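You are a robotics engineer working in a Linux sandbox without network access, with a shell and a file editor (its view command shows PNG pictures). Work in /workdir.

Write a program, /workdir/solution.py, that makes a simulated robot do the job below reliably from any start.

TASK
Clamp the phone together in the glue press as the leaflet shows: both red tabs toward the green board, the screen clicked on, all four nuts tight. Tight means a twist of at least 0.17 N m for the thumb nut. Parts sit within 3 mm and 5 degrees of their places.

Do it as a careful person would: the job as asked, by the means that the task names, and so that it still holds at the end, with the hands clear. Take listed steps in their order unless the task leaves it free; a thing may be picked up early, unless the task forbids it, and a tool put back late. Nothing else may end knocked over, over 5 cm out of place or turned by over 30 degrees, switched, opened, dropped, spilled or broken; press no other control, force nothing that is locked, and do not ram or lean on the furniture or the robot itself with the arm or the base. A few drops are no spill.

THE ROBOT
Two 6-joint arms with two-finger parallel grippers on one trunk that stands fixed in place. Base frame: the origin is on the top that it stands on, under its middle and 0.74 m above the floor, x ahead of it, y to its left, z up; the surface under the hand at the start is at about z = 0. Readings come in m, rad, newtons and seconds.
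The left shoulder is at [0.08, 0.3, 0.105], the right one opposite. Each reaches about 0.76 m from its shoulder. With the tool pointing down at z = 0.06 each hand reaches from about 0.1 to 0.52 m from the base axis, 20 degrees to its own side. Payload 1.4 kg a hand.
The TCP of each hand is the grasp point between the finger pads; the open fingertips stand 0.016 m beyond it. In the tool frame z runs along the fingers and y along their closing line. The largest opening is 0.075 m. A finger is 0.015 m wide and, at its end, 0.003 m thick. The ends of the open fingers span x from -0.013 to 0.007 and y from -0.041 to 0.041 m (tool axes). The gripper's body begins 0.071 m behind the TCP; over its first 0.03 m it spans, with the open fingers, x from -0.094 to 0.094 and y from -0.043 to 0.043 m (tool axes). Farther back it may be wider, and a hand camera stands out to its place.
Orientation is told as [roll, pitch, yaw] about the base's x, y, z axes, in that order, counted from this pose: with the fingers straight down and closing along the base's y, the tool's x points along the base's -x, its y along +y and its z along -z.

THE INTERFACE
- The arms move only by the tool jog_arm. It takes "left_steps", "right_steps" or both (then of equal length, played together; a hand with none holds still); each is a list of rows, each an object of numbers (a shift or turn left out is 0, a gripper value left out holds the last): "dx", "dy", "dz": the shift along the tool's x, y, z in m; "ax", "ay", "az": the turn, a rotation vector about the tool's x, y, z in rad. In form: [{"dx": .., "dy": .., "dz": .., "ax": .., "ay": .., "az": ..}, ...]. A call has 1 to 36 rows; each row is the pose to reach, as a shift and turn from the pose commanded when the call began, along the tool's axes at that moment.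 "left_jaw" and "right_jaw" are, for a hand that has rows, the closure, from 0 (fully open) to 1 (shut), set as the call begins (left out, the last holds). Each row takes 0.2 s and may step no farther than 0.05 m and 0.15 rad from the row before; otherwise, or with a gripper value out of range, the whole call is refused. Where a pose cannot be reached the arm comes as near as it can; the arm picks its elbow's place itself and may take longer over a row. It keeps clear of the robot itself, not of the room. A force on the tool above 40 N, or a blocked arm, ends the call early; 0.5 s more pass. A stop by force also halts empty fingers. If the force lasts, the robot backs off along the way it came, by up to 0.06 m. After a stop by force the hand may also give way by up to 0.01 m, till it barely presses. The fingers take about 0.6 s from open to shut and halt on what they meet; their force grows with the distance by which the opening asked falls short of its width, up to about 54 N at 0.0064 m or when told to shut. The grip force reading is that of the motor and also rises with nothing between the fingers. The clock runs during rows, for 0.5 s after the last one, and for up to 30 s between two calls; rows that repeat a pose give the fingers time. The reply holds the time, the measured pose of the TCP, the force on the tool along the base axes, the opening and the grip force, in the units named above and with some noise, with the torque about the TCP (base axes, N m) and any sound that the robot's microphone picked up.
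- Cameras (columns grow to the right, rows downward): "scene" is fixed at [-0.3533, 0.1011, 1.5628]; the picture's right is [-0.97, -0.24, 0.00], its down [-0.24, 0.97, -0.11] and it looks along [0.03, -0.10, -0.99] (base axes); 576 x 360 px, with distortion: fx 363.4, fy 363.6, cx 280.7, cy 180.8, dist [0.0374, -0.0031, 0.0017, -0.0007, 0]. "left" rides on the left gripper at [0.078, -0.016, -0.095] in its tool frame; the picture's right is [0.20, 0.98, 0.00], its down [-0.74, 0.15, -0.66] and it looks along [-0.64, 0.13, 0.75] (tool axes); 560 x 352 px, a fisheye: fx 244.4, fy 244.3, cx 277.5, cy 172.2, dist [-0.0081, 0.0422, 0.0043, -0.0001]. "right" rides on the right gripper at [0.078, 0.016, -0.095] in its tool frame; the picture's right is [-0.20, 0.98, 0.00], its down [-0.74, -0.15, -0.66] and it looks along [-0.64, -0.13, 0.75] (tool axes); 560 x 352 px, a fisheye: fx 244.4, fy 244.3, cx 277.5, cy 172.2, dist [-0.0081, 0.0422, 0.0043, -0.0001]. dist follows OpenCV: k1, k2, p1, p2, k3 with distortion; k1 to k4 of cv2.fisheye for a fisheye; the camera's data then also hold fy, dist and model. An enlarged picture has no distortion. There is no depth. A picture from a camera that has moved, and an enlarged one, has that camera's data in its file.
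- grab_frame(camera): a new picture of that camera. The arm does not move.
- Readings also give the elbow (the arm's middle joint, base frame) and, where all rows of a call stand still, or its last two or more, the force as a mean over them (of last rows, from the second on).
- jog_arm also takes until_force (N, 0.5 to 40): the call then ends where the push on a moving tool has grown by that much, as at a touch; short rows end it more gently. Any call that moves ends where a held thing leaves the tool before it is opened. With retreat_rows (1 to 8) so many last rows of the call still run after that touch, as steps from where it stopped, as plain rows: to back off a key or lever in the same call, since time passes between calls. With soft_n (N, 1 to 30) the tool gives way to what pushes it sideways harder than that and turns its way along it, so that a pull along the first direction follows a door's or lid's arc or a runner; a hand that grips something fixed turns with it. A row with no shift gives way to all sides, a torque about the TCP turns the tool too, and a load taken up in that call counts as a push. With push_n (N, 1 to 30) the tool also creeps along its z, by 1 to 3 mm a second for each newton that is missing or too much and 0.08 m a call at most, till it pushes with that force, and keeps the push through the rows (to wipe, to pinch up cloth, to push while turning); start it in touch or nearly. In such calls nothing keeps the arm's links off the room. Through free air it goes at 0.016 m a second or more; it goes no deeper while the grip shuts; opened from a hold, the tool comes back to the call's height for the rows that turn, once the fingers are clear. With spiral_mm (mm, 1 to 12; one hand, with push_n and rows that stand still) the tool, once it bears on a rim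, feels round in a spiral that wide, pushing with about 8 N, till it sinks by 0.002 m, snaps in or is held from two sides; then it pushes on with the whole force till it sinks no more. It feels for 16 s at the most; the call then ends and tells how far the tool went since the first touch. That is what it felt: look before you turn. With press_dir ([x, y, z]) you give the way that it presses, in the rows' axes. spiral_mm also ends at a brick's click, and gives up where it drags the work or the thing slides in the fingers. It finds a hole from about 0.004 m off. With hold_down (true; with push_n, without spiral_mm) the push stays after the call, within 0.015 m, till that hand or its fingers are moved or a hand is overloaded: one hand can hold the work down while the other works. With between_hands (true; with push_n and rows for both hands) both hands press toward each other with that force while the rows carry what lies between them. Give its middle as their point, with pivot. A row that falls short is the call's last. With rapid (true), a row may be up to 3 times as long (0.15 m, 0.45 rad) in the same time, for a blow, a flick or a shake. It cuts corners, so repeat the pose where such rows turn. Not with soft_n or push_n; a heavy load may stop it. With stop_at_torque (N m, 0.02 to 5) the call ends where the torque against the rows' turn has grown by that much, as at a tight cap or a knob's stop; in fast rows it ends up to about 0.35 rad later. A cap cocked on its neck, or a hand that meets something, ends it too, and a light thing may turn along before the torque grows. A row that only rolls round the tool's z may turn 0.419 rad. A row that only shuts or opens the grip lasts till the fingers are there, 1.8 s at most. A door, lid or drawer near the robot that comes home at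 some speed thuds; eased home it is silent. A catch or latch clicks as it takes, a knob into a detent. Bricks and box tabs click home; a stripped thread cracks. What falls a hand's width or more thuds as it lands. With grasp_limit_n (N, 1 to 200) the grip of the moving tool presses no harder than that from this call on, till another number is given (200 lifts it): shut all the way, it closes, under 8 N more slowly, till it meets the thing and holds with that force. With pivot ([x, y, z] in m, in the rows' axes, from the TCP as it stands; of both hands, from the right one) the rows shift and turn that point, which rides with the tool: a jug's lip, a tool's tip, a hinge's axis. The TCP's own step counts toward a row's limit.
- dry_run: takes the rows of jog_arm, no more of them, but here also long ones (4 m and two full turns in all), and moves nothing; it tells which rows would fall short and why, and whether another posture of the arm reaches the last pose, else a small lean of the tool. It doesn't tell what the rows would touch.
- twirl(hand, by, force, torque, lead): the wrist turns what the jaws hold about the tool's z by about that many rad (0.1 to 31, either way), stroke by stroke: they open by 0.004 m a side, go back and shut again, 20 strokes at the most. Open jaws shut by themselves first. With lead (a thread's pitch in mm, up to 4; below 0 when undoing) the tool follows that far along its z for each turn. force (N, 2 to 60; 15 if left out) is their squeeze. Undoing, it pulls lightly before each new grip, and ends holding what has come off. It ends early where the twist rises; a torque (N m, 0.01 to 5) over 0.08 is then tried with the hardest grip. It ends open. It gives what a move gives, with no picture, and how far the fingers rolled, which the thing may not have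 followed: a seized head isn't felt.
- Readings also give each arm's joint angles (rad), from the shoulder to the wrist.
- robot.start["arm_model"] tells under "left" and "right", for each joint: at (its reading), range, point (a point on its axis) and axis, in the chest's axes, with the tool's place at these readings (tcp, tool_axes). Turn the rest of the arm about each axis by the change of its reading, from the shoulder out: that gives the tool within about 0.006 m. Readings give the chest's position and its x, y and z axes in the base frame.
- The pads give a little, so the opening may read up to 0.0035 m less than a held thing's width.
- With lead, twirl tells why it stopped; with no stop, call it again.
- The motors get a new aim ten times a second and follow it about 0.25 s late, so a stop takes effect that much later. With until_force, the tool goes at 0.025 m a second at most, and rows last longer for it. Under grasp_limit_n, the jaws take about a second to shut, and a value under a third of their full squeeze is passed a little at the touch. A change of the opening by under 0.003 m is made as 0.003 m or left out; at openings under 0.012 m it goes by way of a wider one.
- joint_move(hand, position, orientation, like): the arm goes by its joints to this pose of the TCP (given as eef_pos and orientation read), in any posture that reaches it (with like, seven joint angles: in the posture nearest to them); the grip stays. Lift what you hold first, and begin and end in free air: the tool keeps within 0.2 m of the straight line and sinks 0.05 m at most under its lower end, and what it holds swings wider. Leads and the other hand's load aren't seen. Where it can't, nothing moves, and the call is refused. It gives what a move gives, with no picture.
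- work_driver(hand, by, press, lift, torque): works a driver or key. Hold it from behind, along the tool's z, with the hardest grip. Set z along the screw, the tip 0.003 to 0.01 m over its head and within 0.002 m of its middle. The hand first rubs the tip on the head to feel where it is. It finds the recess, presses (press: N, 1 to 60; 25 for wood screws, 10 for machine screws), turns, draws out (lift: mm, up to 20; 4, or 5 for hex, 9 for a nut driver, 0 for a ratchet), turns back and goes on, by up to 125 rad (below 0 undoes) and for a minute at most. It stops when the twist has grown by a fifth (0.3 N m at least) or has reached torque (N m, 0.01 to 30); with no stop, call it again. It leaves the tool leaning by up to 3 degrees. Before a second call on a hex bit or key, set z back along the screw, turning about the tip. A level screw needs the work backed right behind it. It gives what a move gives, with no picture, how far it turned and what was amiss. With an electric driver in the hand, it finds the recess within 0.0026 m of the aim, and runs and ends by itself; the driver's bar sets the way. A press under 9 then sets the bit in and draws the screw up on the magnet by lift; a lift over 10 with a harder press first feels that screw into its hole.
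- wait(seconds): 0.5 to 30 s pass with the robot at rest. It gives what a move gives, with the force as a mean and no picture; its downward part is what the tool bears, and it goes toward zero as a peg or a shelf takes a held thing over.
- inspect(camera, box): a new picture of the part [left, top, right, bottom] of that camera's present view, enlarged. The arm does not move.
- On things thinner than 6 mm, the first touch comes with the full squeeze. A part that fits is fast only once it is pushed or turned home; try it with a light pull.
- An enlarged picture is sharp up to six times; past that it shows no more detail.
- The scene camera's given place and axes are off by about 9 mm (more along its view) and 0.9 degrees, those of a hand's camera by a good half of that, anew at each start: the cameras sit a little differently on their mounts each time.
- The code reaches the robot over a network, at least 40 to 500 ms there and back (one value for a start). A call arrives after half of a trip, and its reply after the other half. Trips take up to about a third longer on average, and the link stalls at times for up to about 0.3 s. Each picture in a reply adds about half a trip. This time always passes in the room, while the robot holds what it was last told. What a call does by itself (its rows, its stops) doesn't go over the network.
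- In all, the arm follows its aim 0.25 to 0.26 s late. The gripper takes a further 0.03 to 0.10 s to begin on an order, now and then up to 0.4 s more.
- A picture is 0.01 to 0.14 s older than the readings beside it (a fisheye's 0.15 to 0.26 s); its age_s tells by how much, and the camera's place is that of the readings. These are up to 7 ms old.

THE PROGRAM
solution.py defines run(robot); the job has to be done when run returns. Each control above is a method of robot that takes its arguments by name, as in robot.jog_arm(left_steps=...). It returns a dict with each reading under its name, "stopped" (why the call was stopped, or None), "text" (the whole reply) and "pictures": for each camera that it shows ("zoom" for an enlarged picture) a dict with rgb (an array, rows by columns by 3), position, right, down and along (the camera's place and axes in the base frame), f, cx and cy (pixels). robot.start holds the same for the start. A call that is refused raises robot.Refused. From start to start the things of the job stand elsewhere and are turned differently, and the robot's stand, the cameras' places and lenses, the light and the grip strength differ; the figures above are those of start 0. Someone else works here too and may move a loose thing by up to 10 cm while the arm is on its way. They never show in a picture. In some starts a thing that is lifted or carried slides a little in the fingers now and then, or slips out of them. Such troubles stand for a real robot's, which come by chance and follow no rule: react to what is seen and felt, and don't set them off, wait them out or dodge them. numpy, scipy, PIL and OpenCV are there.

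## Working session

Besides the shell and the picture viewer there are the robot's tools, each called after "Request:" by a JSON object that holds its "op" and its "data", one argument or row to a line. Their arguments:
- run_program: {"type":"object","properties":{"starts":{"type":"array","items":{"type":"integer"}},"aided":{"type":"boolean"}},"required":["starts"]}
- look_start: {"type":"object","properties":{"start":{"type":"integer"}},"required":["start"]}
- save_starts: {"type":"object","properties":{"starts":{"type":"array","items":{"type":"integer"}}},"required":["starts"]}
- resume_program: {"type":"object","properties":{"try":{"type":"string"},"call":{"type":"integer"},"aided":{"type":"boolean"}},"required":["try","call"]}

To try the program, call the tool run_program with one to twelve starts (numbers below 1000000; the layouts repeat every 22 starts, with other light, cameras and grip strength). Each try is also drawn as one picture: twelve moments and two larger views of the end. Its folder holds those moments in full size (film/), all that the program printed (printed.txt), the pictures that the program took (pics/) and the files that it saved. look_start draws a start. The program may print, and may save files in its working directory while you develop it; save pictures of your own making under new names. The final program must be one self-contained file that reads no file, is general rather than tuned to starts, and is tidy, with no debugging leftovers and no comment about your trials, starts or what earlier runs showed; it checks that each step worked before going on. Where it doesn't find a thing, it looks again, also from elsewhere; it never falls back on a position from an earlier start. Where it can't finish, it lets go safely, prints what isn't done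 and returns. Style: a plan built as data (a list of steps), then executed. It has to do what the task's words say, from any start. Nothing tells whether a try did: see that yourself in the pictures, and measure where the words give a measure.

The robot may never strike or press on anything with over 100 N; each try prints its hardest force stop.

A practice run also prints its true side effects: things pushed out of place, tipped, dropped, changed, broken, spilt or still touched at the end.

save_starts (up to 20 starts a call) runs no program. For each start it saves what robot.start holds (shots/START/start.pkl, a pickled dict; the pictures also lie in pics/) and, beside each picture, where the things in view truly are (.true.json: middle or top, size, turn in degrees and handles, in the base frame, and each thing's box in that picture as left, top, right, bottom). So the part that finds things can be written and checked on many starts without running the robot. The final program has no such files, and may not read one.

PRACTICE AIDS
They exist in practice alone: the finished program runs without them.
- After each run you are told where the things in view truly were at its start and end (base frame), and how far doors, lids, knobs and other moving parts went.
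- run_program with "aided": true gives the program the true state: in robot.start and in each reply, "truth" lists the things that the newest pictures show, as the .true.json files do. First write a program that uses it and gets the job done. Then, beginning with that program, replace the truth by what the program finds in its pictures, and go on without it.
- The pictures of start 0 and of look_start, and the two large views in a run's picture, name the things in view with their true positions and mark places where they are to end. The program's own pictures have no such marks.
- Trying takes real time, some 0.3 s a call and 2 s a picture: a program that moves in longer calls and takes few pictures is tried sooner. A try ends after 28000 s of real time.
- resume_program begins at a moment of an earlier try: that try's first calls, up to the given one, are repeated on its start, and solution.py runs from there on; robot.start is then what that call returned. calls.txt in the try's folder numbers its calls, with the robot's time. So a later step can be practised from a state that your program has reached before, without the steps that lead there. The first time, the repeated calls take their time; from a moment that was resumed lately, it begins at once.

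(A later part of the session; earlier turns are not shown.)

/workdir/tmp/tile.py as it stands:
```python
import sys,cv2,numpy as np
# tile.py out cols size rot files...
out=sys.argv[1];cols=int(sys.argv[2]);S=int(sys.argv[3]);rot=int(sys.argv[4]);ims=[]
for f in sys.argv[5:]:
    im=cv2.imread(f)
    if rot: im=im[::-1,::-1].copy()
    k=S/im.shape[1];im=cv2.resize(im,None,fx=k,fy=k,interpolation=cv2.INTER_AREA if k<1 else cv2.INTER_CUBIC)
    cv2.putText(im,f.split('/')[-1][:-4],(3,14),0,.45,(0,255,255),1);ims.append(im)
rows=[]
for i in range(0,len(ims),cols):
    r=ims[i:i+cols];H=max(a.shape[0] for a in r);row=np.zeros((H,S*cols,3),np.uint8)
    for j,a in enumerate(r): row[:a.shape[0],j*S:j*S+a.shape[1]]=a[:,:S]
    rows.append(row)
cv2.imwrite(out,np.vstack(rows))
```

View /workdir/tmp/a.png

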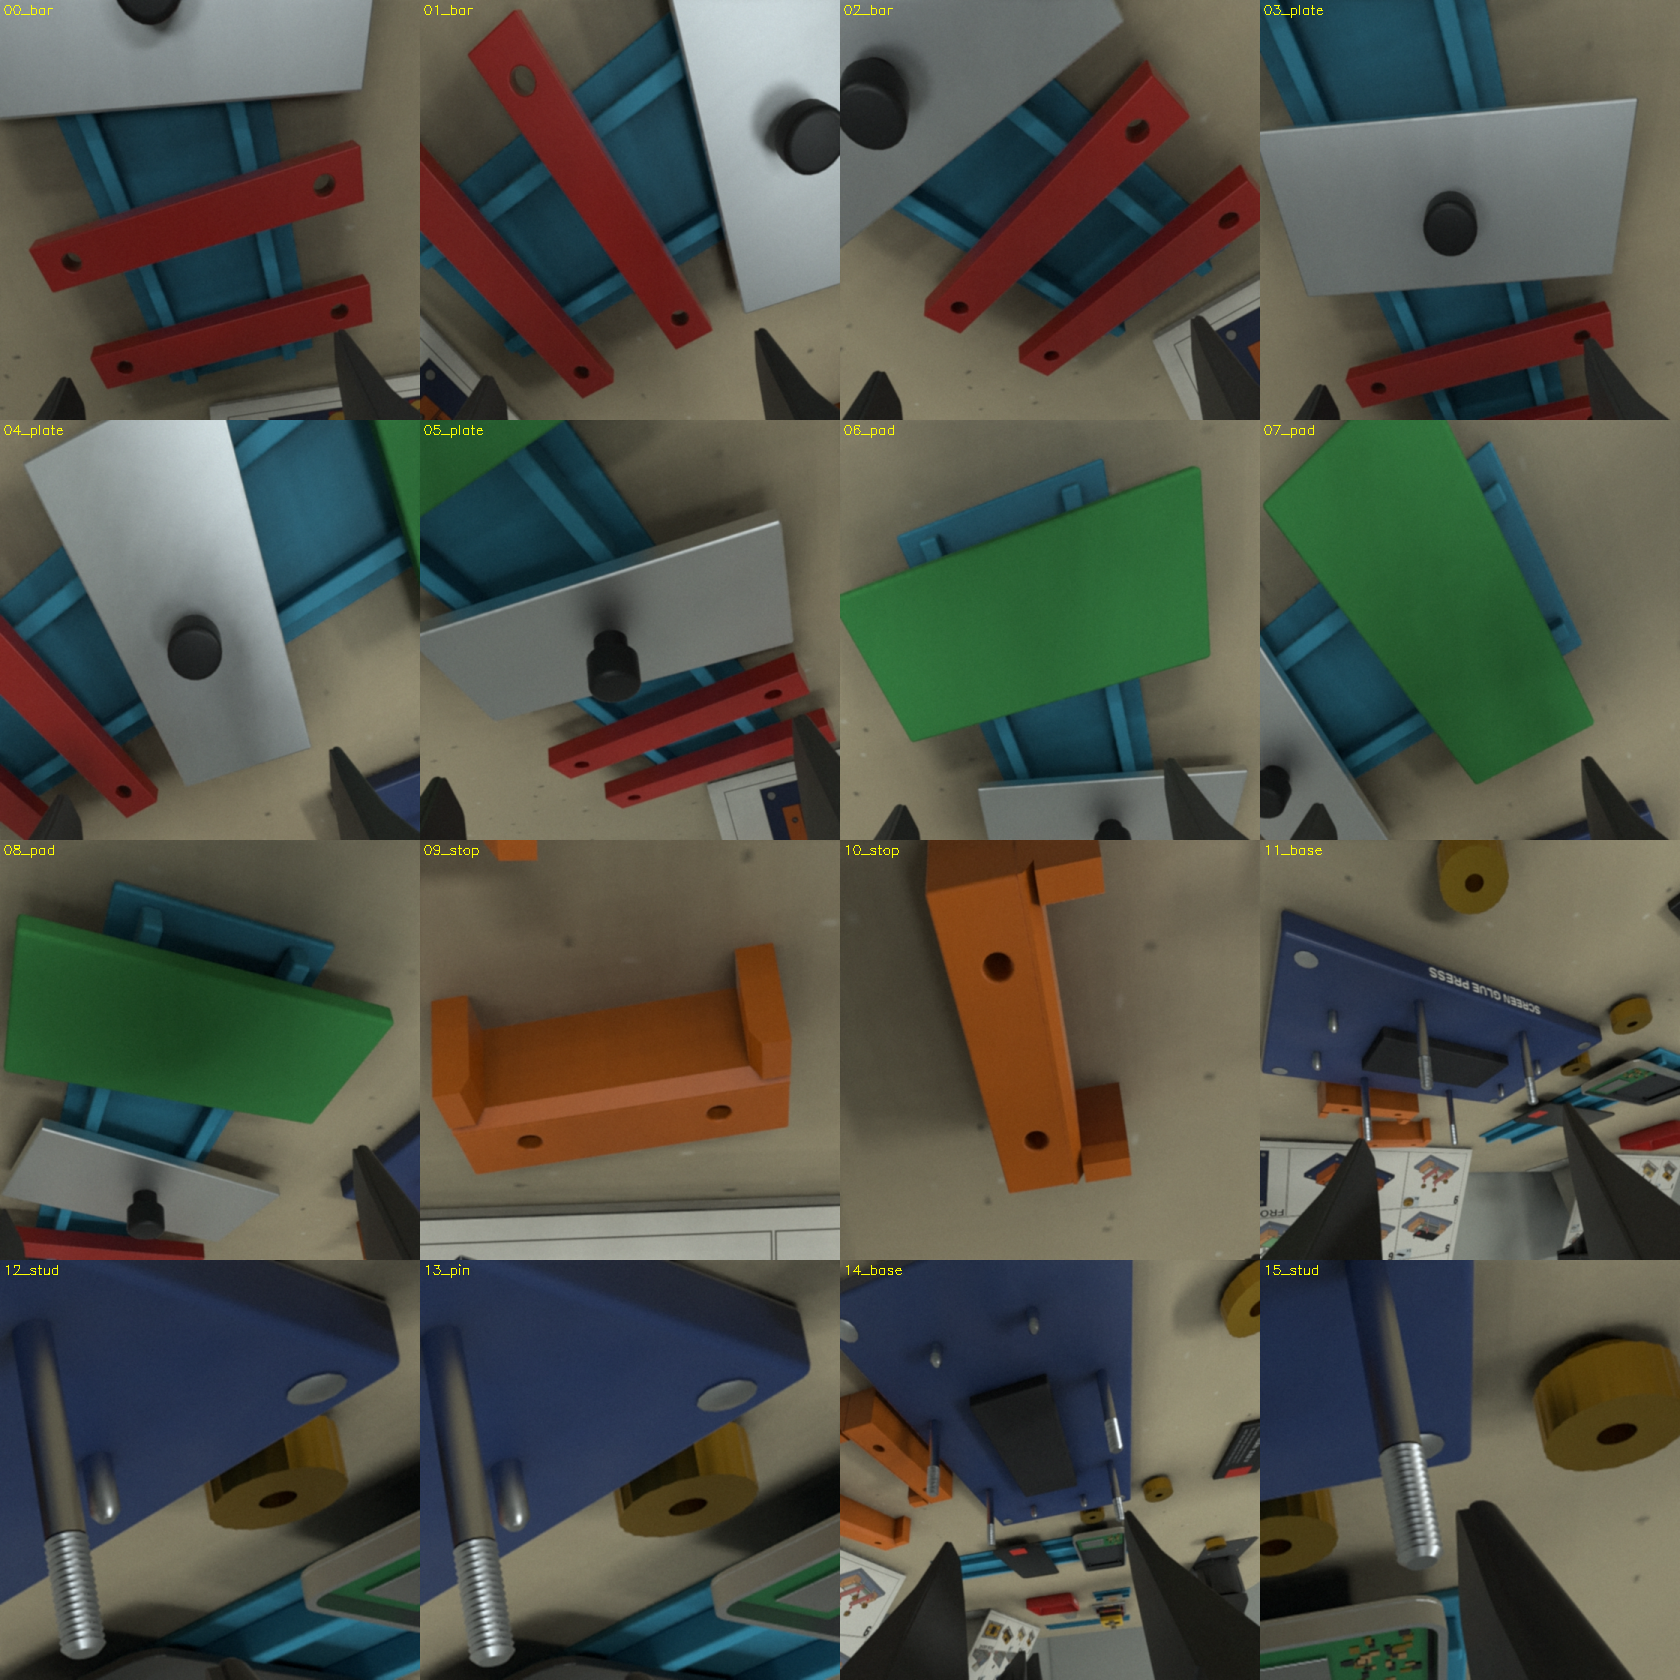

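```bash
cd /workdir; R=runs/006_start0; python3 tmp/tile.py tmp/b.png 4 420 0 $R/t/1[6-9]*.png $R/t/2[0-2]*.png $R/t/2[45789]*.png $R/t/3[01]*.png $R/t/3[24]*.png
```

```text
(no output)
```

View /workdir/tmp/b.png

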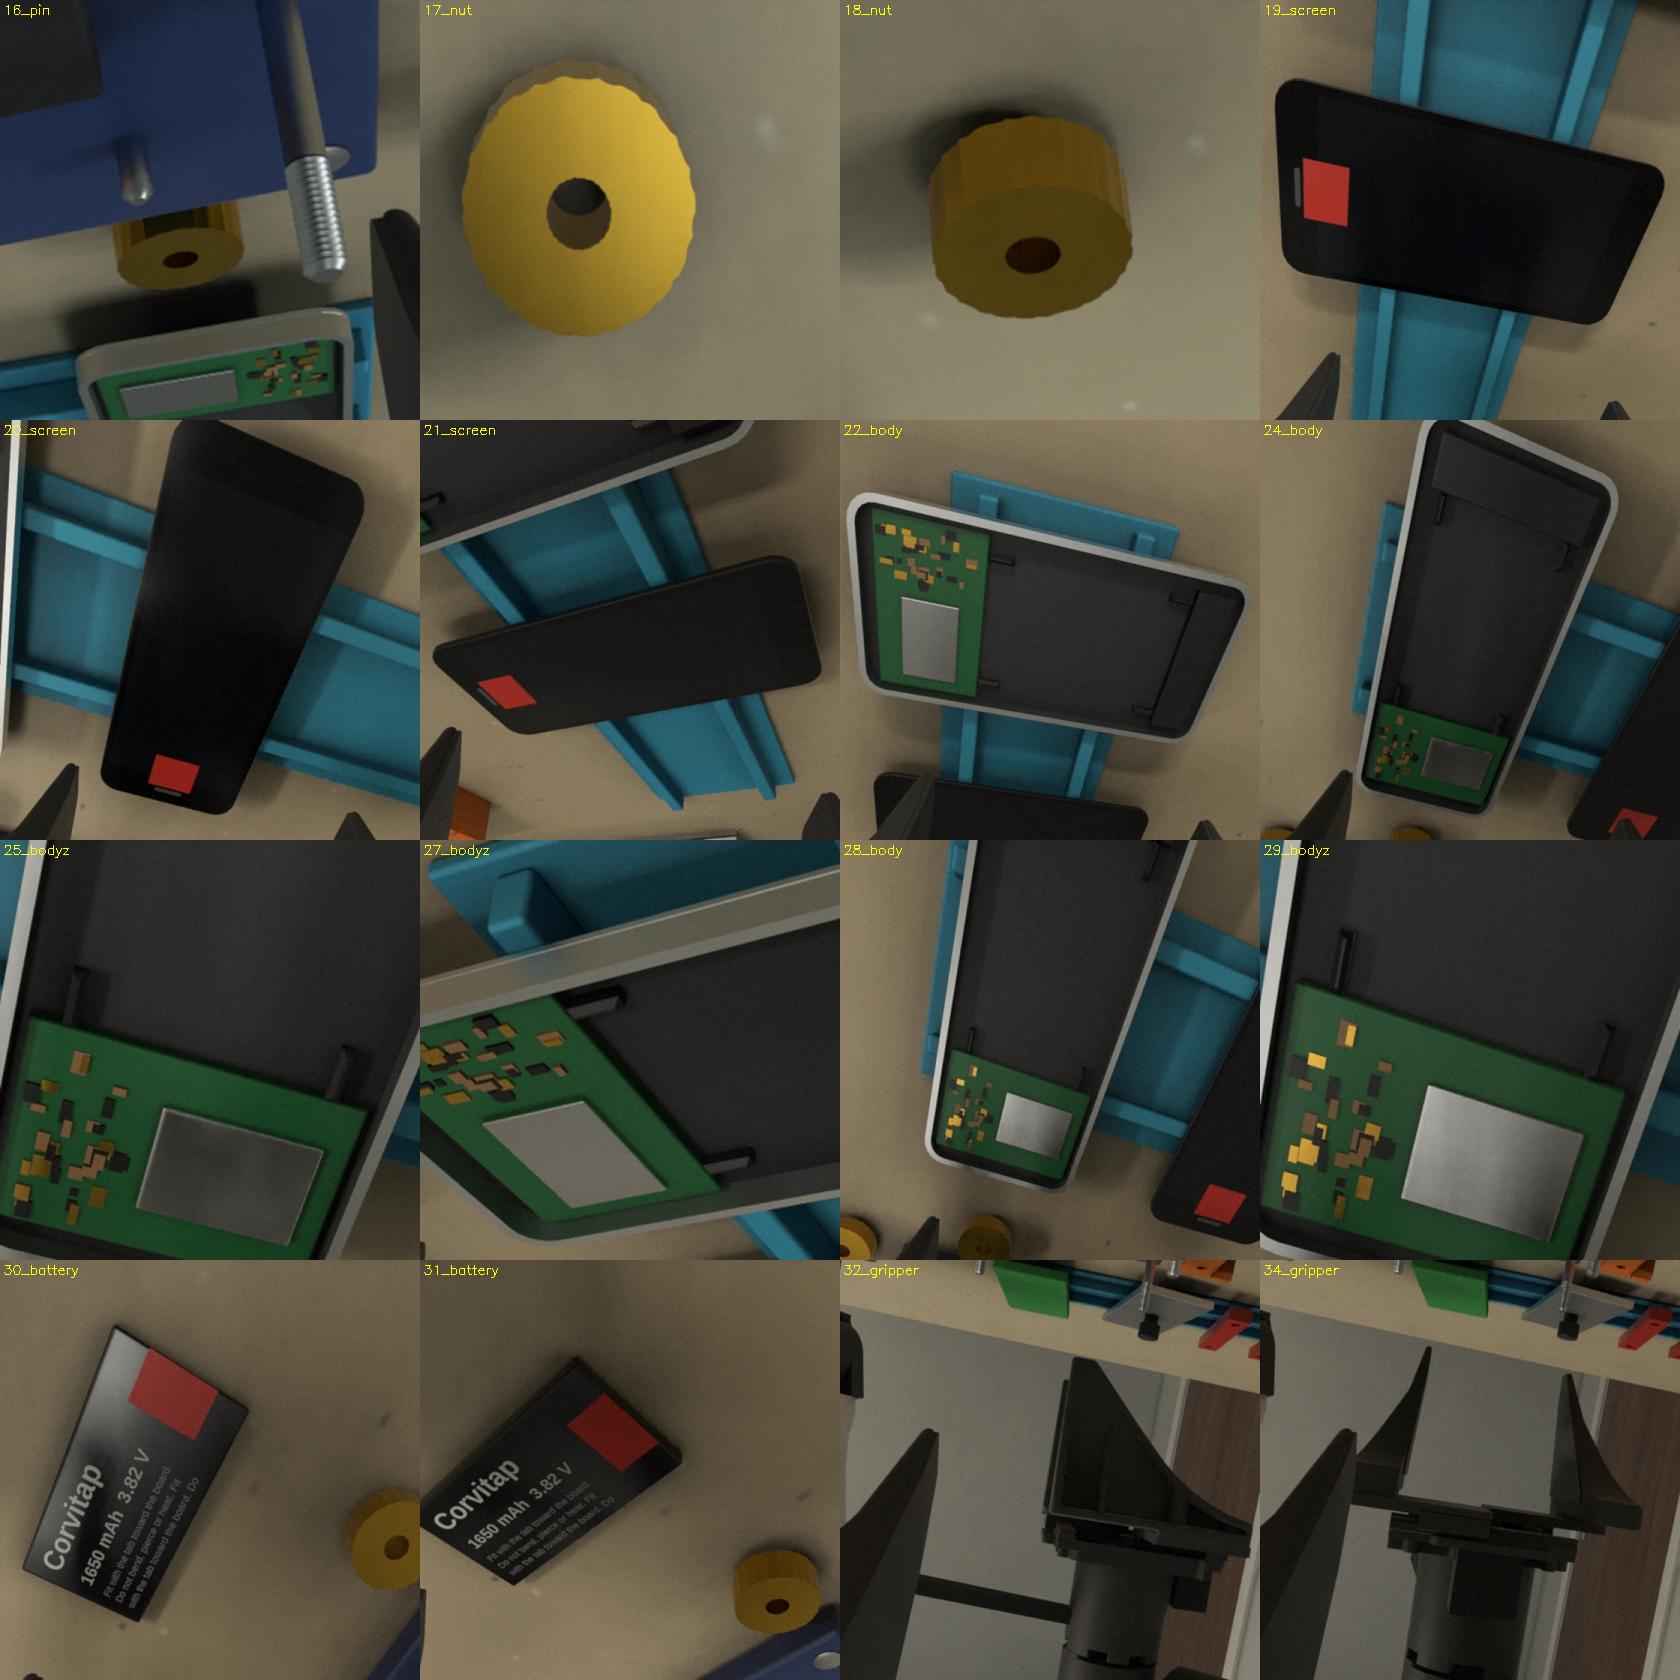

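```bash
cd /workdir; R=runs/006_start0; python3 tmp/tile.py tmp/b.png 3 500 0 $R/t/3[2345]*.png $R/t/3[67]*.png $R/t/4[045]*.png; python3 - <<'E'
import pickle
L=pickle.load(open('/workdir/runs/006_start0/log.pkl','rb'))
for e in L[36:]: print(e['cam'],e['read'][e['cam']+'_gripper_width'],e['read'][e['cam']+'_finger_force'],[e['pic'][k] for k in('f','cx','cy')])
E
```

```text
right 0.0749 0.0 [579.1, 279.8, 272.2]
left 0.0749 0.1 [579.1, 279.8, 272.2]
right 0.0561 0.0 [579.1, 279.8, 272.2]
left 0.0561 0.0 [579.1, 279.8, 272.2]
right 0.038 0.1 [579.1, 279.8, 272.2]
left 0.038 0.2 [579.1, 279.8, 272.2]
right 0.0191 0.0 [579.1, 279.8, 272.2]
left 0.0191 0.1 [579.1, 279.8, 272.2]
right 0.0 41.6 [579.1, 279.8, 272.2]
left 0.0 42.0 [579.1, 279.8, 272.2]
```

View /workdir/tmp/b.png

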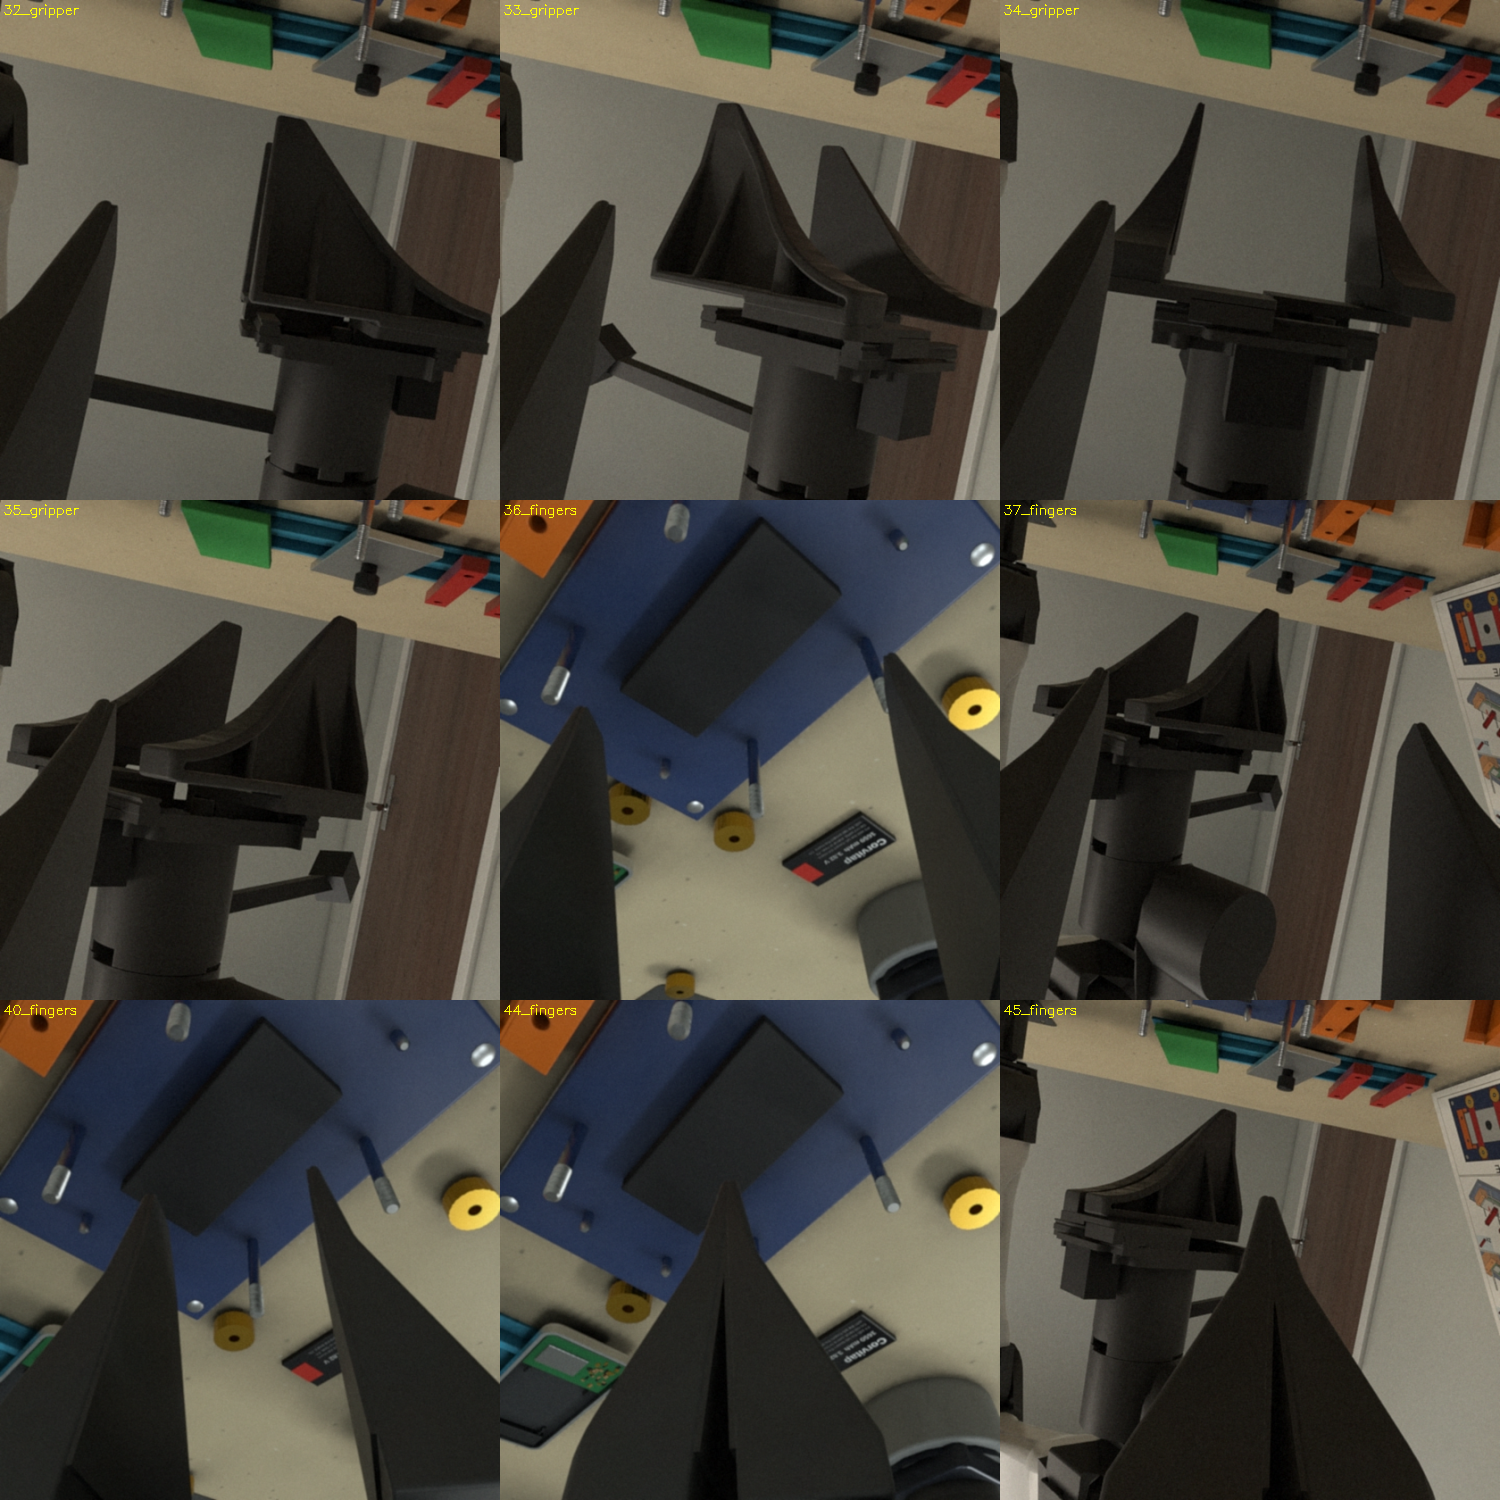

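```bash
cd /workdir; cat > tmp/bp.py <<'E'
import json,numpy as np
np.set_printoptions(precision=4,suppress=True)
c=json.load(open('runs/003_start0/pics/006_zoom.json'))
def bp(u,v,z):
    d=np.array(c['right'])*(u-c['cx'])/c['f']+np.array(c['down'])*(v-c['cy'])/c['f']+c['along'];p=np.array(c['position']);return p+d*(z-p[2])/d[2]
C=np.array([bp(*p,.012) for p in[(283,45),(426,82),(361,301),(215,270)]]);print(C,C.mean(0),np.linalg.norm(C-np.roll(C,1,0),axis=1))
m=C.mean(0)
for n,ps,z in[('screw',[(289,58),(410,90),(348,293),(226,260)],.012),('plat',[(306,116),(354,125),(326,229),(277,219)],.02),('pin',[(316,82),(366,97),(316,262),(264,249)],.022),('stud',[(256,106),(367,136),(342,219),(231,190)],.065),('stud0',[(275,117),(386,148),(360,229),(250,199)],.012),('nut',[(465,157),(384,309),(309,311)],.014)]:
    print(n,np.array([bp(*p,z)-m for p in ps]).ravel())
E
python3 tmp/bp.py
```

```text
[[ 0.3543 -0.1986  0.012 ]
 [ 0.2272 -0.1968  0.012 ]
 [ 0.2289 -0.0024  0.012 ]
 [ 0.3554  0.0017  0.012 ]] [ 0.2915 -0.099   0.012 ] [0.2003 0.1271 0.1943 0.1265]
screw [ 0.0547 -0.0899  0.     -0.053  -0.0878  0.     -0.05    0.0927  0.
  0.0574  0.0903  0.    ]
plat [ 0.0231 -0.0436  0.008  -0.0184 -0.0459  0.008  -0.0202  0.0455  0.008
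  0.0221  0.0471  0.008 ]
pin [ 0.0222 -0.0735  0.01   -0.0224 -0.0712  0.01   -0.0207  0.0746  0.01
  0.0246  0.0744  0.01  ]
stud [ 0.0458 -0.0347  0.053  -0.0495 -0.0324  0.053  -0.0488  0.0389  0.053
  0.0458  0.0375  0.053 ]
stud0 [ 0.0519 -0.0377  0.     -0.047  -0.0345  0.     -0.0448  0.0378  0.
  0.0525  0.0353  0.    ]
nut [-0.1147 -0.0428  0.002  -0.0838  0.0986  0.002  -0.0233  0.1153  0.002 ]
```

```bash
cd /workdir; cat > dev/p0_geom.py <<'E'
"""Assemble the phone in the glue press, step by step as the leaflet shows.

Every part has a small solid model whose edges are fitted to the pictures. The press is the
reference: each picture of it also refines a model of the errors in that arm's readings.
Poses are 4 x 4 matrices in the robot's base frame; lengths are in m unless they are marked mm.
"""
import itertools

import cv2
import numpy as np
from scipy.spatial import ConvexHull
from scipy.spatial.transform import Rotation

MM = 0.001
HANDS = ("left", "right")


# ---------------------------------------------------------------- poses

def rotation(vector):
    return cv2.Rodrigues(np.asarray(vector, float))[0]


def rotation_vector(matrix):
    return Rotation.from_matrix(matrix[:3, :3]).as_rotvec()


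def frame(position=(0, 0, 0), axes=None):
    pose = np.eye(4)
    pose[:3, 3] = position
    if axes is not None:
        pose[:3, :3] = axes
    return pose


def flat(x=0.0, y=0.0, z=0.0, yaw=0.0):
    return frame((x, y, z), rotation((0, 0, yaw)))


def inverse(pose):
    return frame(-pose[:3, :3].T @ pose[:3, 3], pose[:3, :3].T)


def carry(pose, points):
    return np.asarray(points) @ pose[:3, :3].T + pose[:3, 3]


def nudged(pose, step):
    """The pose shifted, and turned about its own origin, along the outer axes."""
    return frame(pose[:3, 3] + step[:3], rotation(step[3:]) @ pose[:3, :3])


def gap(pose, origin):
    """The step that nudges origin onto pose."""
    return np.r_[pose[:3, 3] - origin[:3, 3], rotation_vector(pose[:3, :3] @ origin[:3, :3].T)]


def raised(pose, height):
    return flat(z=height) @ pose


def yaw_of(pose):
    return np.arctan2(pose[1, 0], pose[0, 0])


def tilt_of(pose):
    return np.arccos(np.clip(abs(pose[2, 2]), 0, 1))


def norm(vector):
    return np.linalg.norm(vector, axis=-1)


def unit(vector):
    return vector / np.maximum(norm(vector), 1e-12)[..., None]


E
cat > dev/p1_model.py <<'E'
# ---------------------------------------------------------------- solid models

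class Solid:
    """A convex piece, given by its corners in mm.

    edges tells which of its edges pictures show well: "outline", "top" (the rim of its upper
    face) or "none". A solid that is not opaque is only a mark on another one.
    """

    def __init__(self, corners, colour, edges="outline", opaque=True):
        self.corners = np.array(corners, float) * MM
        self.colour, self.edges, self.opaque = colour, edges, opaque
        self.hull = ConvexHull(self.corners)
        self.planes = np.unique(self.hull.equations.round(7), axis=0)

    def edge_list(self):
        """Each edge as its two ends and the normals of the two faces that meet there."""
        normals = self.hull.equations[:, :3]
        for face, corners in enumerate(self.hull.simplices):
            for k, other in enumerate(self.hull.neighbors[face]):
                first, second = normals[face], normals[other]
                if self.edges == "top":
                    wanted = first[2] > 0.9999 >= second[2]
                else:
                    wanted = self.edges == "outline" and face < other and first @ second < 0.99999
                if wanted:
                    yield *self.corners[np.delete(corners, k)], first, second


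class Model:
    """Solids joined to one rigid thing, with points sampled along their edges."""

    def __init__(self, solids, spacing=2.0):
        self.solids = solids
        opaque = [s for s in solids if s.opaque]
        self.planes = np.vstack([s.planes for s in opaque])
        self.first_plane = np.cumsum([0] + [len(s.planes) for s in opaque[:-1]])
        self.solid_colours = np.array([s.colour for s in opaque])
        self.corners = np.vstack([s.corners for s in opaque])
        self.middle = (self.corners.min(0) + self.corners.max(0)) / 2
        self.radius = norm(self.corners - self.middle).max()
        rows, colours = [], []
        for index, solid in enumerate(solids):
            for a, b, first, second in solid.edge_list():
                length = norm(b - a)
                count = max(1, int(length / MM / spacing)) if length > 0.25 * spacing * MM else 0
                inward = [np.cross(n, b - a) / length for n in (first, second)]
                inward = [d * -np.sign(d @ n) for d, n in zip(inward, (second, first))]
                for share in (np.arange(count) + 0.5) / max(count, 1):
                    rows.append(np.r_[a + share * (b - a), (b - a) / length, first, second,
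                                      inward[0], inward[1], solid.edges == "top", index])
                    colours.append(solid.colour)
        rows = np.array(rows).reshape(-1, 20)
        self.points, self.tangents = rows[:, 0:3], rows[:, 3:6]
        self.normals, self.inward = (rows[:, 6:9], rows[:, 9:12]), (rows[:, 12:15], rows[:, 15:18])
        self.rim, self.owner, self.colours = rows[:, 18] > 0, rows[:, 19].astype(int), np.array(colours)

    def cast(self, eye, rays):
        """For rays from eye (own frame): the way to the first hit in ray lengths, and its colour."""
        slope = (rays @ self.planes[:, :3].T).astype(np.float32)
        slope[slope == 0] = 1e-12
        way = -(self.planes[:, :3] @ eye + self.planes[:, 3]).astype(np.float32) / slope
        enter = np.maximum.reduceat(np.where(slope < 0, way, -np.inf), self.first_plane, axis=1)
        leave = np.minimum.reduceat(np.where(slope > 0, way, np.inf), self.first_plane, axis=1)
        enter[(enter > leave) | (enter <= 0)] = np.inf
        return enter.min(1), self.solid_colours[enter.argmin(1)]


def rectangle(length, width, x=0.0, y=0.0, round_by=0.0):
    centres = [(x + sx * (length / 2 - round_by), y + sy * (width / 2 - round_by))
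               for sx, sy in ((1, 1), (-1, 1), (-1, -1), (1, -1))]
    if not round_by:
        return np.array(centres)
    return np.array([np.add(c, round_by * np.array([np.cos(a), np.sin(a)]))
                     for k, c in enumerate(centres) for a in (k + np.linspace(0, 1, 6)) * np.pi / 2])


def circle(diameter, x=0.0, y=0.0, sides=16):
    angles = np.arange(sides) * 2 * np.pi / sides
    radius = diameter / (1 + np.cos(np.pi / sides))
    return np.c_[x + radius * np.cos(angles), y + radius * np.sin(angles)]


def layers(*outlines):
    """Corners from (outline, height) pairs."""
    return np.vstack([np.c_[outline, np.full(len(outline), z)] for outline, z in outlines])


def prism(outline, bottom, top, colour, edges="outline"):
    return Solid(layers((outline, bottom), (outline, top)), colour, edges)


def mark(outline, height, colour):
    return Solid(layers((outline, height), (outline, height + 0.02)), colour, "top", opaque=False)


E
cat > dev/p3_vision.py <<'E'
# ---------------------------------------------------------------- pictures

HUES = {"red": (357, 13, 0.5), "orange": (25, 10, 0.6), "brass": (45, 11, 0.58),
        "green": (130, 35, 0.3), "teal": (194, 12, 0.45), "blue": (224, 19, 0.27)}


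def ramp(value, low, high):
    return np.clip((value - low) / (high - low), 0, 1)


class View:
    """One picture, and where its camera stood."""

    def __init__(self, picture, pose=None):
        self.image = cv2.GaussianBlur(picture["rgb"].astype(np.float32), (0, 0), 0.7)
        self.f, self.centre = picture["f"], np.array([picture["cx"], picture["cy"]]) - 0.5
        self.fisheye = picture["dist"] if picture.get("model") == "fisheye" else None
        self.pose = camera_pose(picture) if pose is None else pose
        self.size = np.array(self.image.shape[1::-1])
        self.hsv = cv2.cvtColor(self.image, cv2.COLOR_RGB2HSV)
        self.shades = {}

    def pixels(self, plane):
        """Pixels of points on the plane at unit distance before the camera."""
        if self.fisheye is not None:
            plane = fisheye_bend(plane, self.fisheye)
        return plane * self.f + self.centre

    def project(self, points):
        local = carry(inverse(self.pose), points)
        return self.pixels(local[..., :2] / np.maximum(local[..., 2:], 1e-4))

    def shows(self, pixels, margin=2):
        inside = np.all((pixels > margin) & (pixels < self.size - 1 - margin), axis=-1)
        return inside if self.fisheye is None else inside & (norm(pixels - self.centre) < 1.12 * self.f)

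    def shade(self, colour):
        """How much each pixel looks like that colour, from 0 to 1."""
        if colour not in self.shades:
            hue, saturation, value = np.moveaxis(self.hsv, 2, 0)
            if colour in HUES:
                middle, spread, least = HUES[colour]
                off = np.abs((hue - middle + 180) % 360 - 180)
                shade = (ramp(off, spread * 1.2, spread * 0.8) * ramp(saturation, least - 0.08, least + 0.08)
                         * ramp(value, 18, 30))
            elif colour == "black":
                shade = ramp(value, 75, 50) * ramp(saturation * value, 24, 14)
            elif colour == "grey":
                shade = ramp(value, 60, 85) * ramp(saturation, 0.2, 0.12)
            else:
                shade = np.zeros_like(hue)
            self.shades[colour] = shade.astype(np.float32)
        return self.shades[colour]


def camera_pose(picture):
    left, _, right = np.linalg.svd(np.c_[picture["right"], picture["down"], picture["along"]])
    return frame(picture["position"], left @ right)


def fisheye_bend(plane, dist):
    radius = np.maximum(norm(plane), 1e-9)
    angle = np.arctan(radius)
    return plane * (angle * np.polyval([*dist[::-1], 1], angle ** 2) / radius)[..., None]


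def sample(image, pixels):
    pixels = pixels.astype(np.float32)
    return cv2.remap(image, pixels[..., 0], pixels[..., 1], cv2.INTER_LINEAR, borderMode=cv2.BORDER_REPLICATE)


def first_hits(camera, plane, scene):
    """Depth and colour of what the rays through these points meet first; scene holds (model, pose)."""
    rays = np.c_[plane, np.ones(len(plane))]
    depth, colour = np.full(len(rays), np.inf), np.full(len(rays), "", "U8")
    for model, pose in scene:
        local = inverse(pose) @ camera
        eye, turned = local[:3, 3], rays @ local[:3, :3].T
        near = np.flatnonzero(norm(np.cross(unit(turned), model.middle - eye)) < model.radius)
        if len(near):
            way, met = model.cast(eye, turned[near])
            closer = way < depth[near]
            depth[near[closer]], colour[near[closer]] = way[closer], met[closer]
    return depth, colour


def visible_edges(view, model, pose, scene):
    """The model's edge points that the view should show: index, place and outward normal."""
    local = inverse(view.pose) @ pose
    eye = inverse(local)[:3, 3]
    facing = [np.sum(n * unit(eye - model.points), 1) for n in model.normals]
    index = np.flatnonzero(np.where(model.rim, facing[0] > 0.15, (facing[0] > 0) != (facing[1] > 0)))
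    points = carry(local, model.points[index])
    plane = points[:, :2] / np.maximum(points[:, 2:], 1e-4)
    keep = (points[:, 2] > 0.02) & view.shows(view.pixels(plane), 4)
    index, points, plane = index[keep], points[keep], plane[keep]

    def seen(directions):
        turned = directions @ local[:3, :3].T
        return turned[:, :2] - plane * turned[:, 2:]

    along = seen(model.tangents[index])
    normal = unit(along[:, ::-1] * [1, -1])
    inward = np.where((facing[0][index] > 0)[:, None], model.inward[0][index], model.inward[1][index])
    normal *= -np.sign(np.sum(normal * seen(inward), 1))[:, None]
    side = normal * 2.5 / view.f
    depth, colour = first_hits(view.pose, np.vstack([plane, plane + side, plane - side]), [(model, pose)])
    depth, colour = depth.reshape(3, -1), colour.reshape(3, -1)
    keep = (depth[0] > points[:, 2] - 1.5 * MM) & (norm(along) > 0.2)
    keep &= model.rim[index] & (colour[1] != model.colours[index]) | ~model.rim[index] & (
        (colour[1] != model.colours[index]) & (depth[1] > points[:, 2] - 8 * MM))
    if scene:
        depth, colour = first_hits(view.pose, np.vstack([plane + 2 * side, plane - 2 * side]), scene)
        keep &= depth.reshape(2, -1).min(0) > points[:, 2] - 1.5 * MM
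        keep &= colour[:len(plane)] != model.colours[index]
    return index[keep], plane[keep], normal[keep]


def match_edges(view, model, pose, scene, reach):
    """Looks up to reach pixels across each visible edge point for that edge in the picture.

    Gives the points' indices, their normals, how far out the edge lies and how clear it is.
    """
    index, plane, normal = visible_edges(view, model, pose, scene)
    if not len(index):
        return index, normal, np.zeros(0), np.zeros(0)
    steps = np.arange(-reach - 4, reach + 5)
    pixels = view.pixels(plane[:, None] + normal[:, None] * steps[:, None] / view.f)
    profile = sample(view.image, pixels)
    change = np.zeros(profile.shape[:2])
    change[:, 1:-1] = norm(profile[:, 2:] - profile[:, :-2]) / 2
    score = change / (change + 0.08 * norm(profile) + 3)
    for colour in set(model.colours[index]) & {*HUES, "black", "grey"}:
        rows = model.colours[index] == colour
        shade = sample(view.shade(colour), pixels[rows])
        fall = np.zeros(shade.shape)
        fall[:, 4:-4] = (shade[:, :-8] + shade[:, 1:-7] + shade[:, 2:-6]
                         - shade[:, 8:] - shade[:, 7:-1] - shade[:, 6:-2]) / 3
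        score[rows] *= (0.12 if reach > 4 else 0.5) + np.maximum(fall, 0)
    peak = (change >= np.roll(change, 1, 1)) & (change > np.roll(change, -1, 1)) & (change > 1.5)
    score *= peak * view.shows(pixels, 1) * (np.abs(steps) <= reach) * np.exp(-0.5 * (steps / reach) ** 2)
    rows, best = np.arange(len(index)), np.clip(score.argmax(1), 1, len(steps) - 2)
    before, at, after = (change[rows, best + k] for k in (-1, 0, 1))
    offset = steps[best] + np.clip(0.5 * (before - after) / np.minimum(before - 2 * at + after, -1e-6), -0.5, 0.5)
    return index, normal, offset, np.minimum(score[rows, best] / 0.25, 1)


class Fit:
    """A fitted pose, with the share and number of edge points that agree, and its information matrix."""

    def __init__(self, pose, support, count, information):
        self.pose, self.support, self.count, self.information = pose, support, count, information


def fit_pose(views, model, start, spread, scene=(), reaches=(12, 6, 3, 2), expected=None):
    """Moves the model from start until its edges lie on the pictures' edges.

    spread is how far the pose may lie from the expected one: six standard deviations along the
    outer axes, or a covariance matrix.
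    """
    pose, expected = start, start if expected is None else expected
    prior = np.linalg.inv(spread) if np.ndim(spread) == 2 else np.diag(1 / np.square(spread))
    for reach in reaches:
        slopes, offsets, clarity = [], [], []
        for view in views:
            index, normal, offset, clear = match_edges(view, model, pose, scene, reach)
            world = carry(pose, model.points[index])
            local = carry(inverse(view.pose), world)
            pull = np.c_[normal, -np.sum(normal * local[:, :2], 1) / local[:, 2]] * view.f / local[:, 2:]
            pull = pull @ view.pose[:3, :3].T
            slopes.append(np.c_[pull, np.cross(world - pose[:3, 3], pull)])
            offsets.append(offset)
            clarity.append(clear)
        slopes, offsets, clarity = np.vstack(slopes), np.concatenate(offsets), np.concatenate(clarity)
        step, rest = np.zeros(6), offsets
        for width in np.geomspace(reach * 1.5, max(1.2, reach * 0.35), 6):
            weight = clarity * np.maximum(1 - (rest / width) ** 2, 0) ** 2 / max(1.0, reach * 0.4) ** 2
            information = slopes.T @ (slopes * weight[:, None])
            step = np.linalg.solve(information + prior, slopes.T @ (weight * offsets) + prior @ gap(expected, pose))
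            rest = offsets - slopes @ step
        pose = nudged(pose, step)
    agree = (np.abs(rest) < 1.3) & (clarity > 0.25)
    return Fit(pose, agree.sum() / max(len(agree), 1), int(agree.sum()), information)


E
cat > dev/lab.py <<'E'
"""development helpers (not part of the solution)"""
import os,pickle,sys,time,glob,json
_D=os.path.dirname(os.path.abspath(__file__))
for _f in sorted(glob.glob(_D+'/p[0-9]*.py')): exec(compile(open(_f).read(),_f,'exec'))
np.set_printoptions(precision=4,suppress=True,linewidth=170)
def overlay(view,items,scene=(),k=1,reach=3,gain=1.3):
    im=np.clip(view.image[:,:,::-1]*gain,0,255).astype(np.uint8);im=cv2.resize(im,None,fx=k,fy=k,interpolation=cv2.INTER_CUBIC)
    for m,T in items:
        idx,n,off,cl=match_edges(view,m,T,[s for s in scene if s[1] is not T],reach)
        for p,o,c in zip(view.project(carry(T,m.points[idx])),off,cl):
            col=(0,255,0) if abs(o)<1.3 and c>.25 else (255,0,255)
            cv2.circle(im,tuple(((p+.5)*k*16-8).astype(int).tolist()),14,col,-1,cv2.LINE_AA,4)
    return im
def tile(ims,cols,out='/workdir/tmp/a.png',size=None):
    if size: ims=[cv2.resize(a,(size,int(size*a.shape[0]/a.shape[1])),interpolation=cv2.INTER_AREA) for a in ims]
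    W=max(a.shape[1] for a in ims);rows=[]
    for i in range(0,len(ims),cols):
        r=ims[i:i+cols];row=np.zeros((max(a.shape[0] for a in r),W*cols,3),np.uint8)
        for j,a in enumerate(r): row[:a.shape[0],j*W:j*W+a.shape[1]]=a
        rows.append(row)
    cv2.imwrite(out,np.vstack(rows))
def fit_params(build,par,free,obs,iters=4,verbose=True):
    """obs: list of [views,pose,spread,scene,expected]; refines free entries of dict par"""
    for it in range(iters):
        m=build(par);ms=[]
        for k in free:
            q=dict(par);q[k]+=.01;ms.append(build(q))
        from scipy.spatial import cKDTree
        D=[]
        for m2 in ms:
            key=lambda a:np.c_[a.points,a.normals[0]*1e-3+a.normals[1]*1e-3,a.owner]
            d,j=cKDTree(key(m2)).query(key(m));dd=(m2.points[j]-m.points)/.01
            dd-=m.tangents*np.sum(dd*m.tangents,1)[:,None];dd[norm(dd)>3e-3]=0;D.append(dd)
        D=np.array(D);H=np.eye(len(free))*.05;g=np.zeros(len(free));R=[]
        for o in obs:
            views,T,sp,scene,ex=o;f=fit_pose(views,m,T,sp,scene,(4,3,2),ex);o[1]=T=f.pose
            A=[];b=[];w=[]
            for v in views:
                idx,n,off,cl=match_edges(v,m,T,scene,5 if it<iters-2 else 3);W=carry(T,m.points[idx]);L=carry(inverse(v.pose),W)
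                pull=(np.c_[n,-np.sum(n*L[:,:2],1)/L[:,2]]*v.f/L[:,2:])@v.pose[:3,:3].T
                A.append(np.c_[pull,np.cross(W-T[:3,3],pull),np.einsum('kni,ni->nk',D[:,idx],pull@T[:3,:3])]);b.append(off);w.append(cl/(1+(off/(2 if it<iters-2 else .8))**2))
            A=np.vstack(A);b=np.concatenate(b);w=np.concatenate(w);N=A.T@(A*w[:,None]);r=A.T@(w*b);P=np.diag(1/np.square(sp));N[:6,:6]+=P;r[:6]+=P@gap(ex,T)
            S=N[6:,:6]@np.linalg.inv(N[:6,:6]);H+=N[6:,6:]-S@N[:6,6:];g+=r[6:]-S@r[:6];R.append(np.abs(b[w>.1]))
        d=np.linalg.solve(H,g)
        for k,x in zip(free,d): par[k]+=x
        if verbose and it in(0,iters-1): print('med %.3f'%np.median(np.concatenate(R)),' '.join('%s=%.2f(%.2f)'%(k,par[k],s) for k,s in zip(free,np.sqrt(np.diag(np.linalg.inv(H))))))
    return par
E
cat > tmp/base1.py <<'E'
import sys;sys.path.insert(0,'dev')
from lab import *
def build(p):
    S=[Solid(layers((rectangle(p['L'],p['W'],round_by=1.),0),(rectangle(p['L'],p['W'],round_by=1.),p['H']-p['b']),(rectangle(p['L']-2*p['b'],p['W']-2*p['b'],round_by=.5),p['H'])),'blue'),prism(rectangle(p['pl'],p['pw']),p['H'],p['H']+p['ph'],'black')]
    for sx in(1,-1):
        for sy in(1,-1):
            S+=[mark(circle(p['sd'],sx*p['sx'],sy*p['sy']),p['H']+p['sh'],'steel'),prism(circle(p['pd'],sx*p['px'],sy*p['py']),p['H'],p['H']+p['pz'],'steel'),prism(circle(p['td'],sx*p['tx'],sy*p['ty']),p['H'],p['H']+p['tz'],'steel')]
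    return Model(S)
par=dict(L=196.,W=126.,H=12.,b=.5,pl=92.,pw=42.,ph=6.,sd=9.,sx=90.,sy=54.,sh=.5,pd=5.,px=73.,py=22.,pz=10.,td=6.,tx=36.,ty=48.,tz=53.)
if __name__=='__main__':
    L=pickle.load(open('runs/005_start0/log.pkl','rb'));m=build(par);print(len(m.points));obs=[];ims=[]
    T0=flat(.272,-.085,0,-np.pi/2);t=time.time()
    for e in L:
        v=View(e['pic']);f=fit_pose([v],m,T0,[.03,.03,.02,.1,.1,.1],reaches=(90,60,40,20,12,6,3,2));print(e['cam'][0],'%.2f'%f.support,gap(f.pose,T0)*[1e3,1e3,1e3,57,57,57],end='\n') if len(obs)%4==0 else 0
        obs.append([[v],f.pose,[.03,.03,.02,.1,.1,.1],(),T0]);ims.append(overlay(v,[(m,f.pose)]))
    print(time.time()-t);tile(ims[::9],3);pickle.dump([o[1] for o in obs],open('tmp/base_poses.pkl','wb'))
E
python3 tmp/base1.py
```

```text
3618
r 0.51 [-8.1557 -6.2206 -0.9579 -0.2803  0.3769 -1.6154]
r 0.58 [-5.4536 -7.4924  4.3713  0.5652  1.6621 -0.295 ]
r 0.66 [-2.632  -6.4713  2.6132  0.9701  0.8712 -0.3191]
r 0.61 [ -4.0914 -12.5738   9.5889  -0.9824   1.0601  -0.9395]
r 0.75 [-3.3427 -8.1652 -1.3798  0.5573  0.4809 -0.1091]
r 0.66 [ 1.8033 -9.6309  7.7345  0.5206  0.3406 -1.4377]
r 0.60 [ -2.7553 -10.3148   6.3769   0.2947   1.415    0.0572]
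l 0.58 [-12.8516  -9.6818  17.166   -3.1149   1.8329  -1.4121]
l 0.60 [-10.2637  -9.8242  18.9258  -2.8415   2.414   -0.3499]
l 0.57 [-14.019   -5.9491  14.7823  -3.3926   1.5172  -0.8842]
l 0.78 [ -4.1392 -12.1223  16.9795  -3.9109   0.7071  -0.5163]
l 0.75 [ -6.3456 -13.5727  15.9889  -3.8706   0.8914  -0.4855]
l 0.72 [ -7.3953 -13.3696  13.5862  -3.9349   1.0631  -0.5092]
13.801750659942627
```

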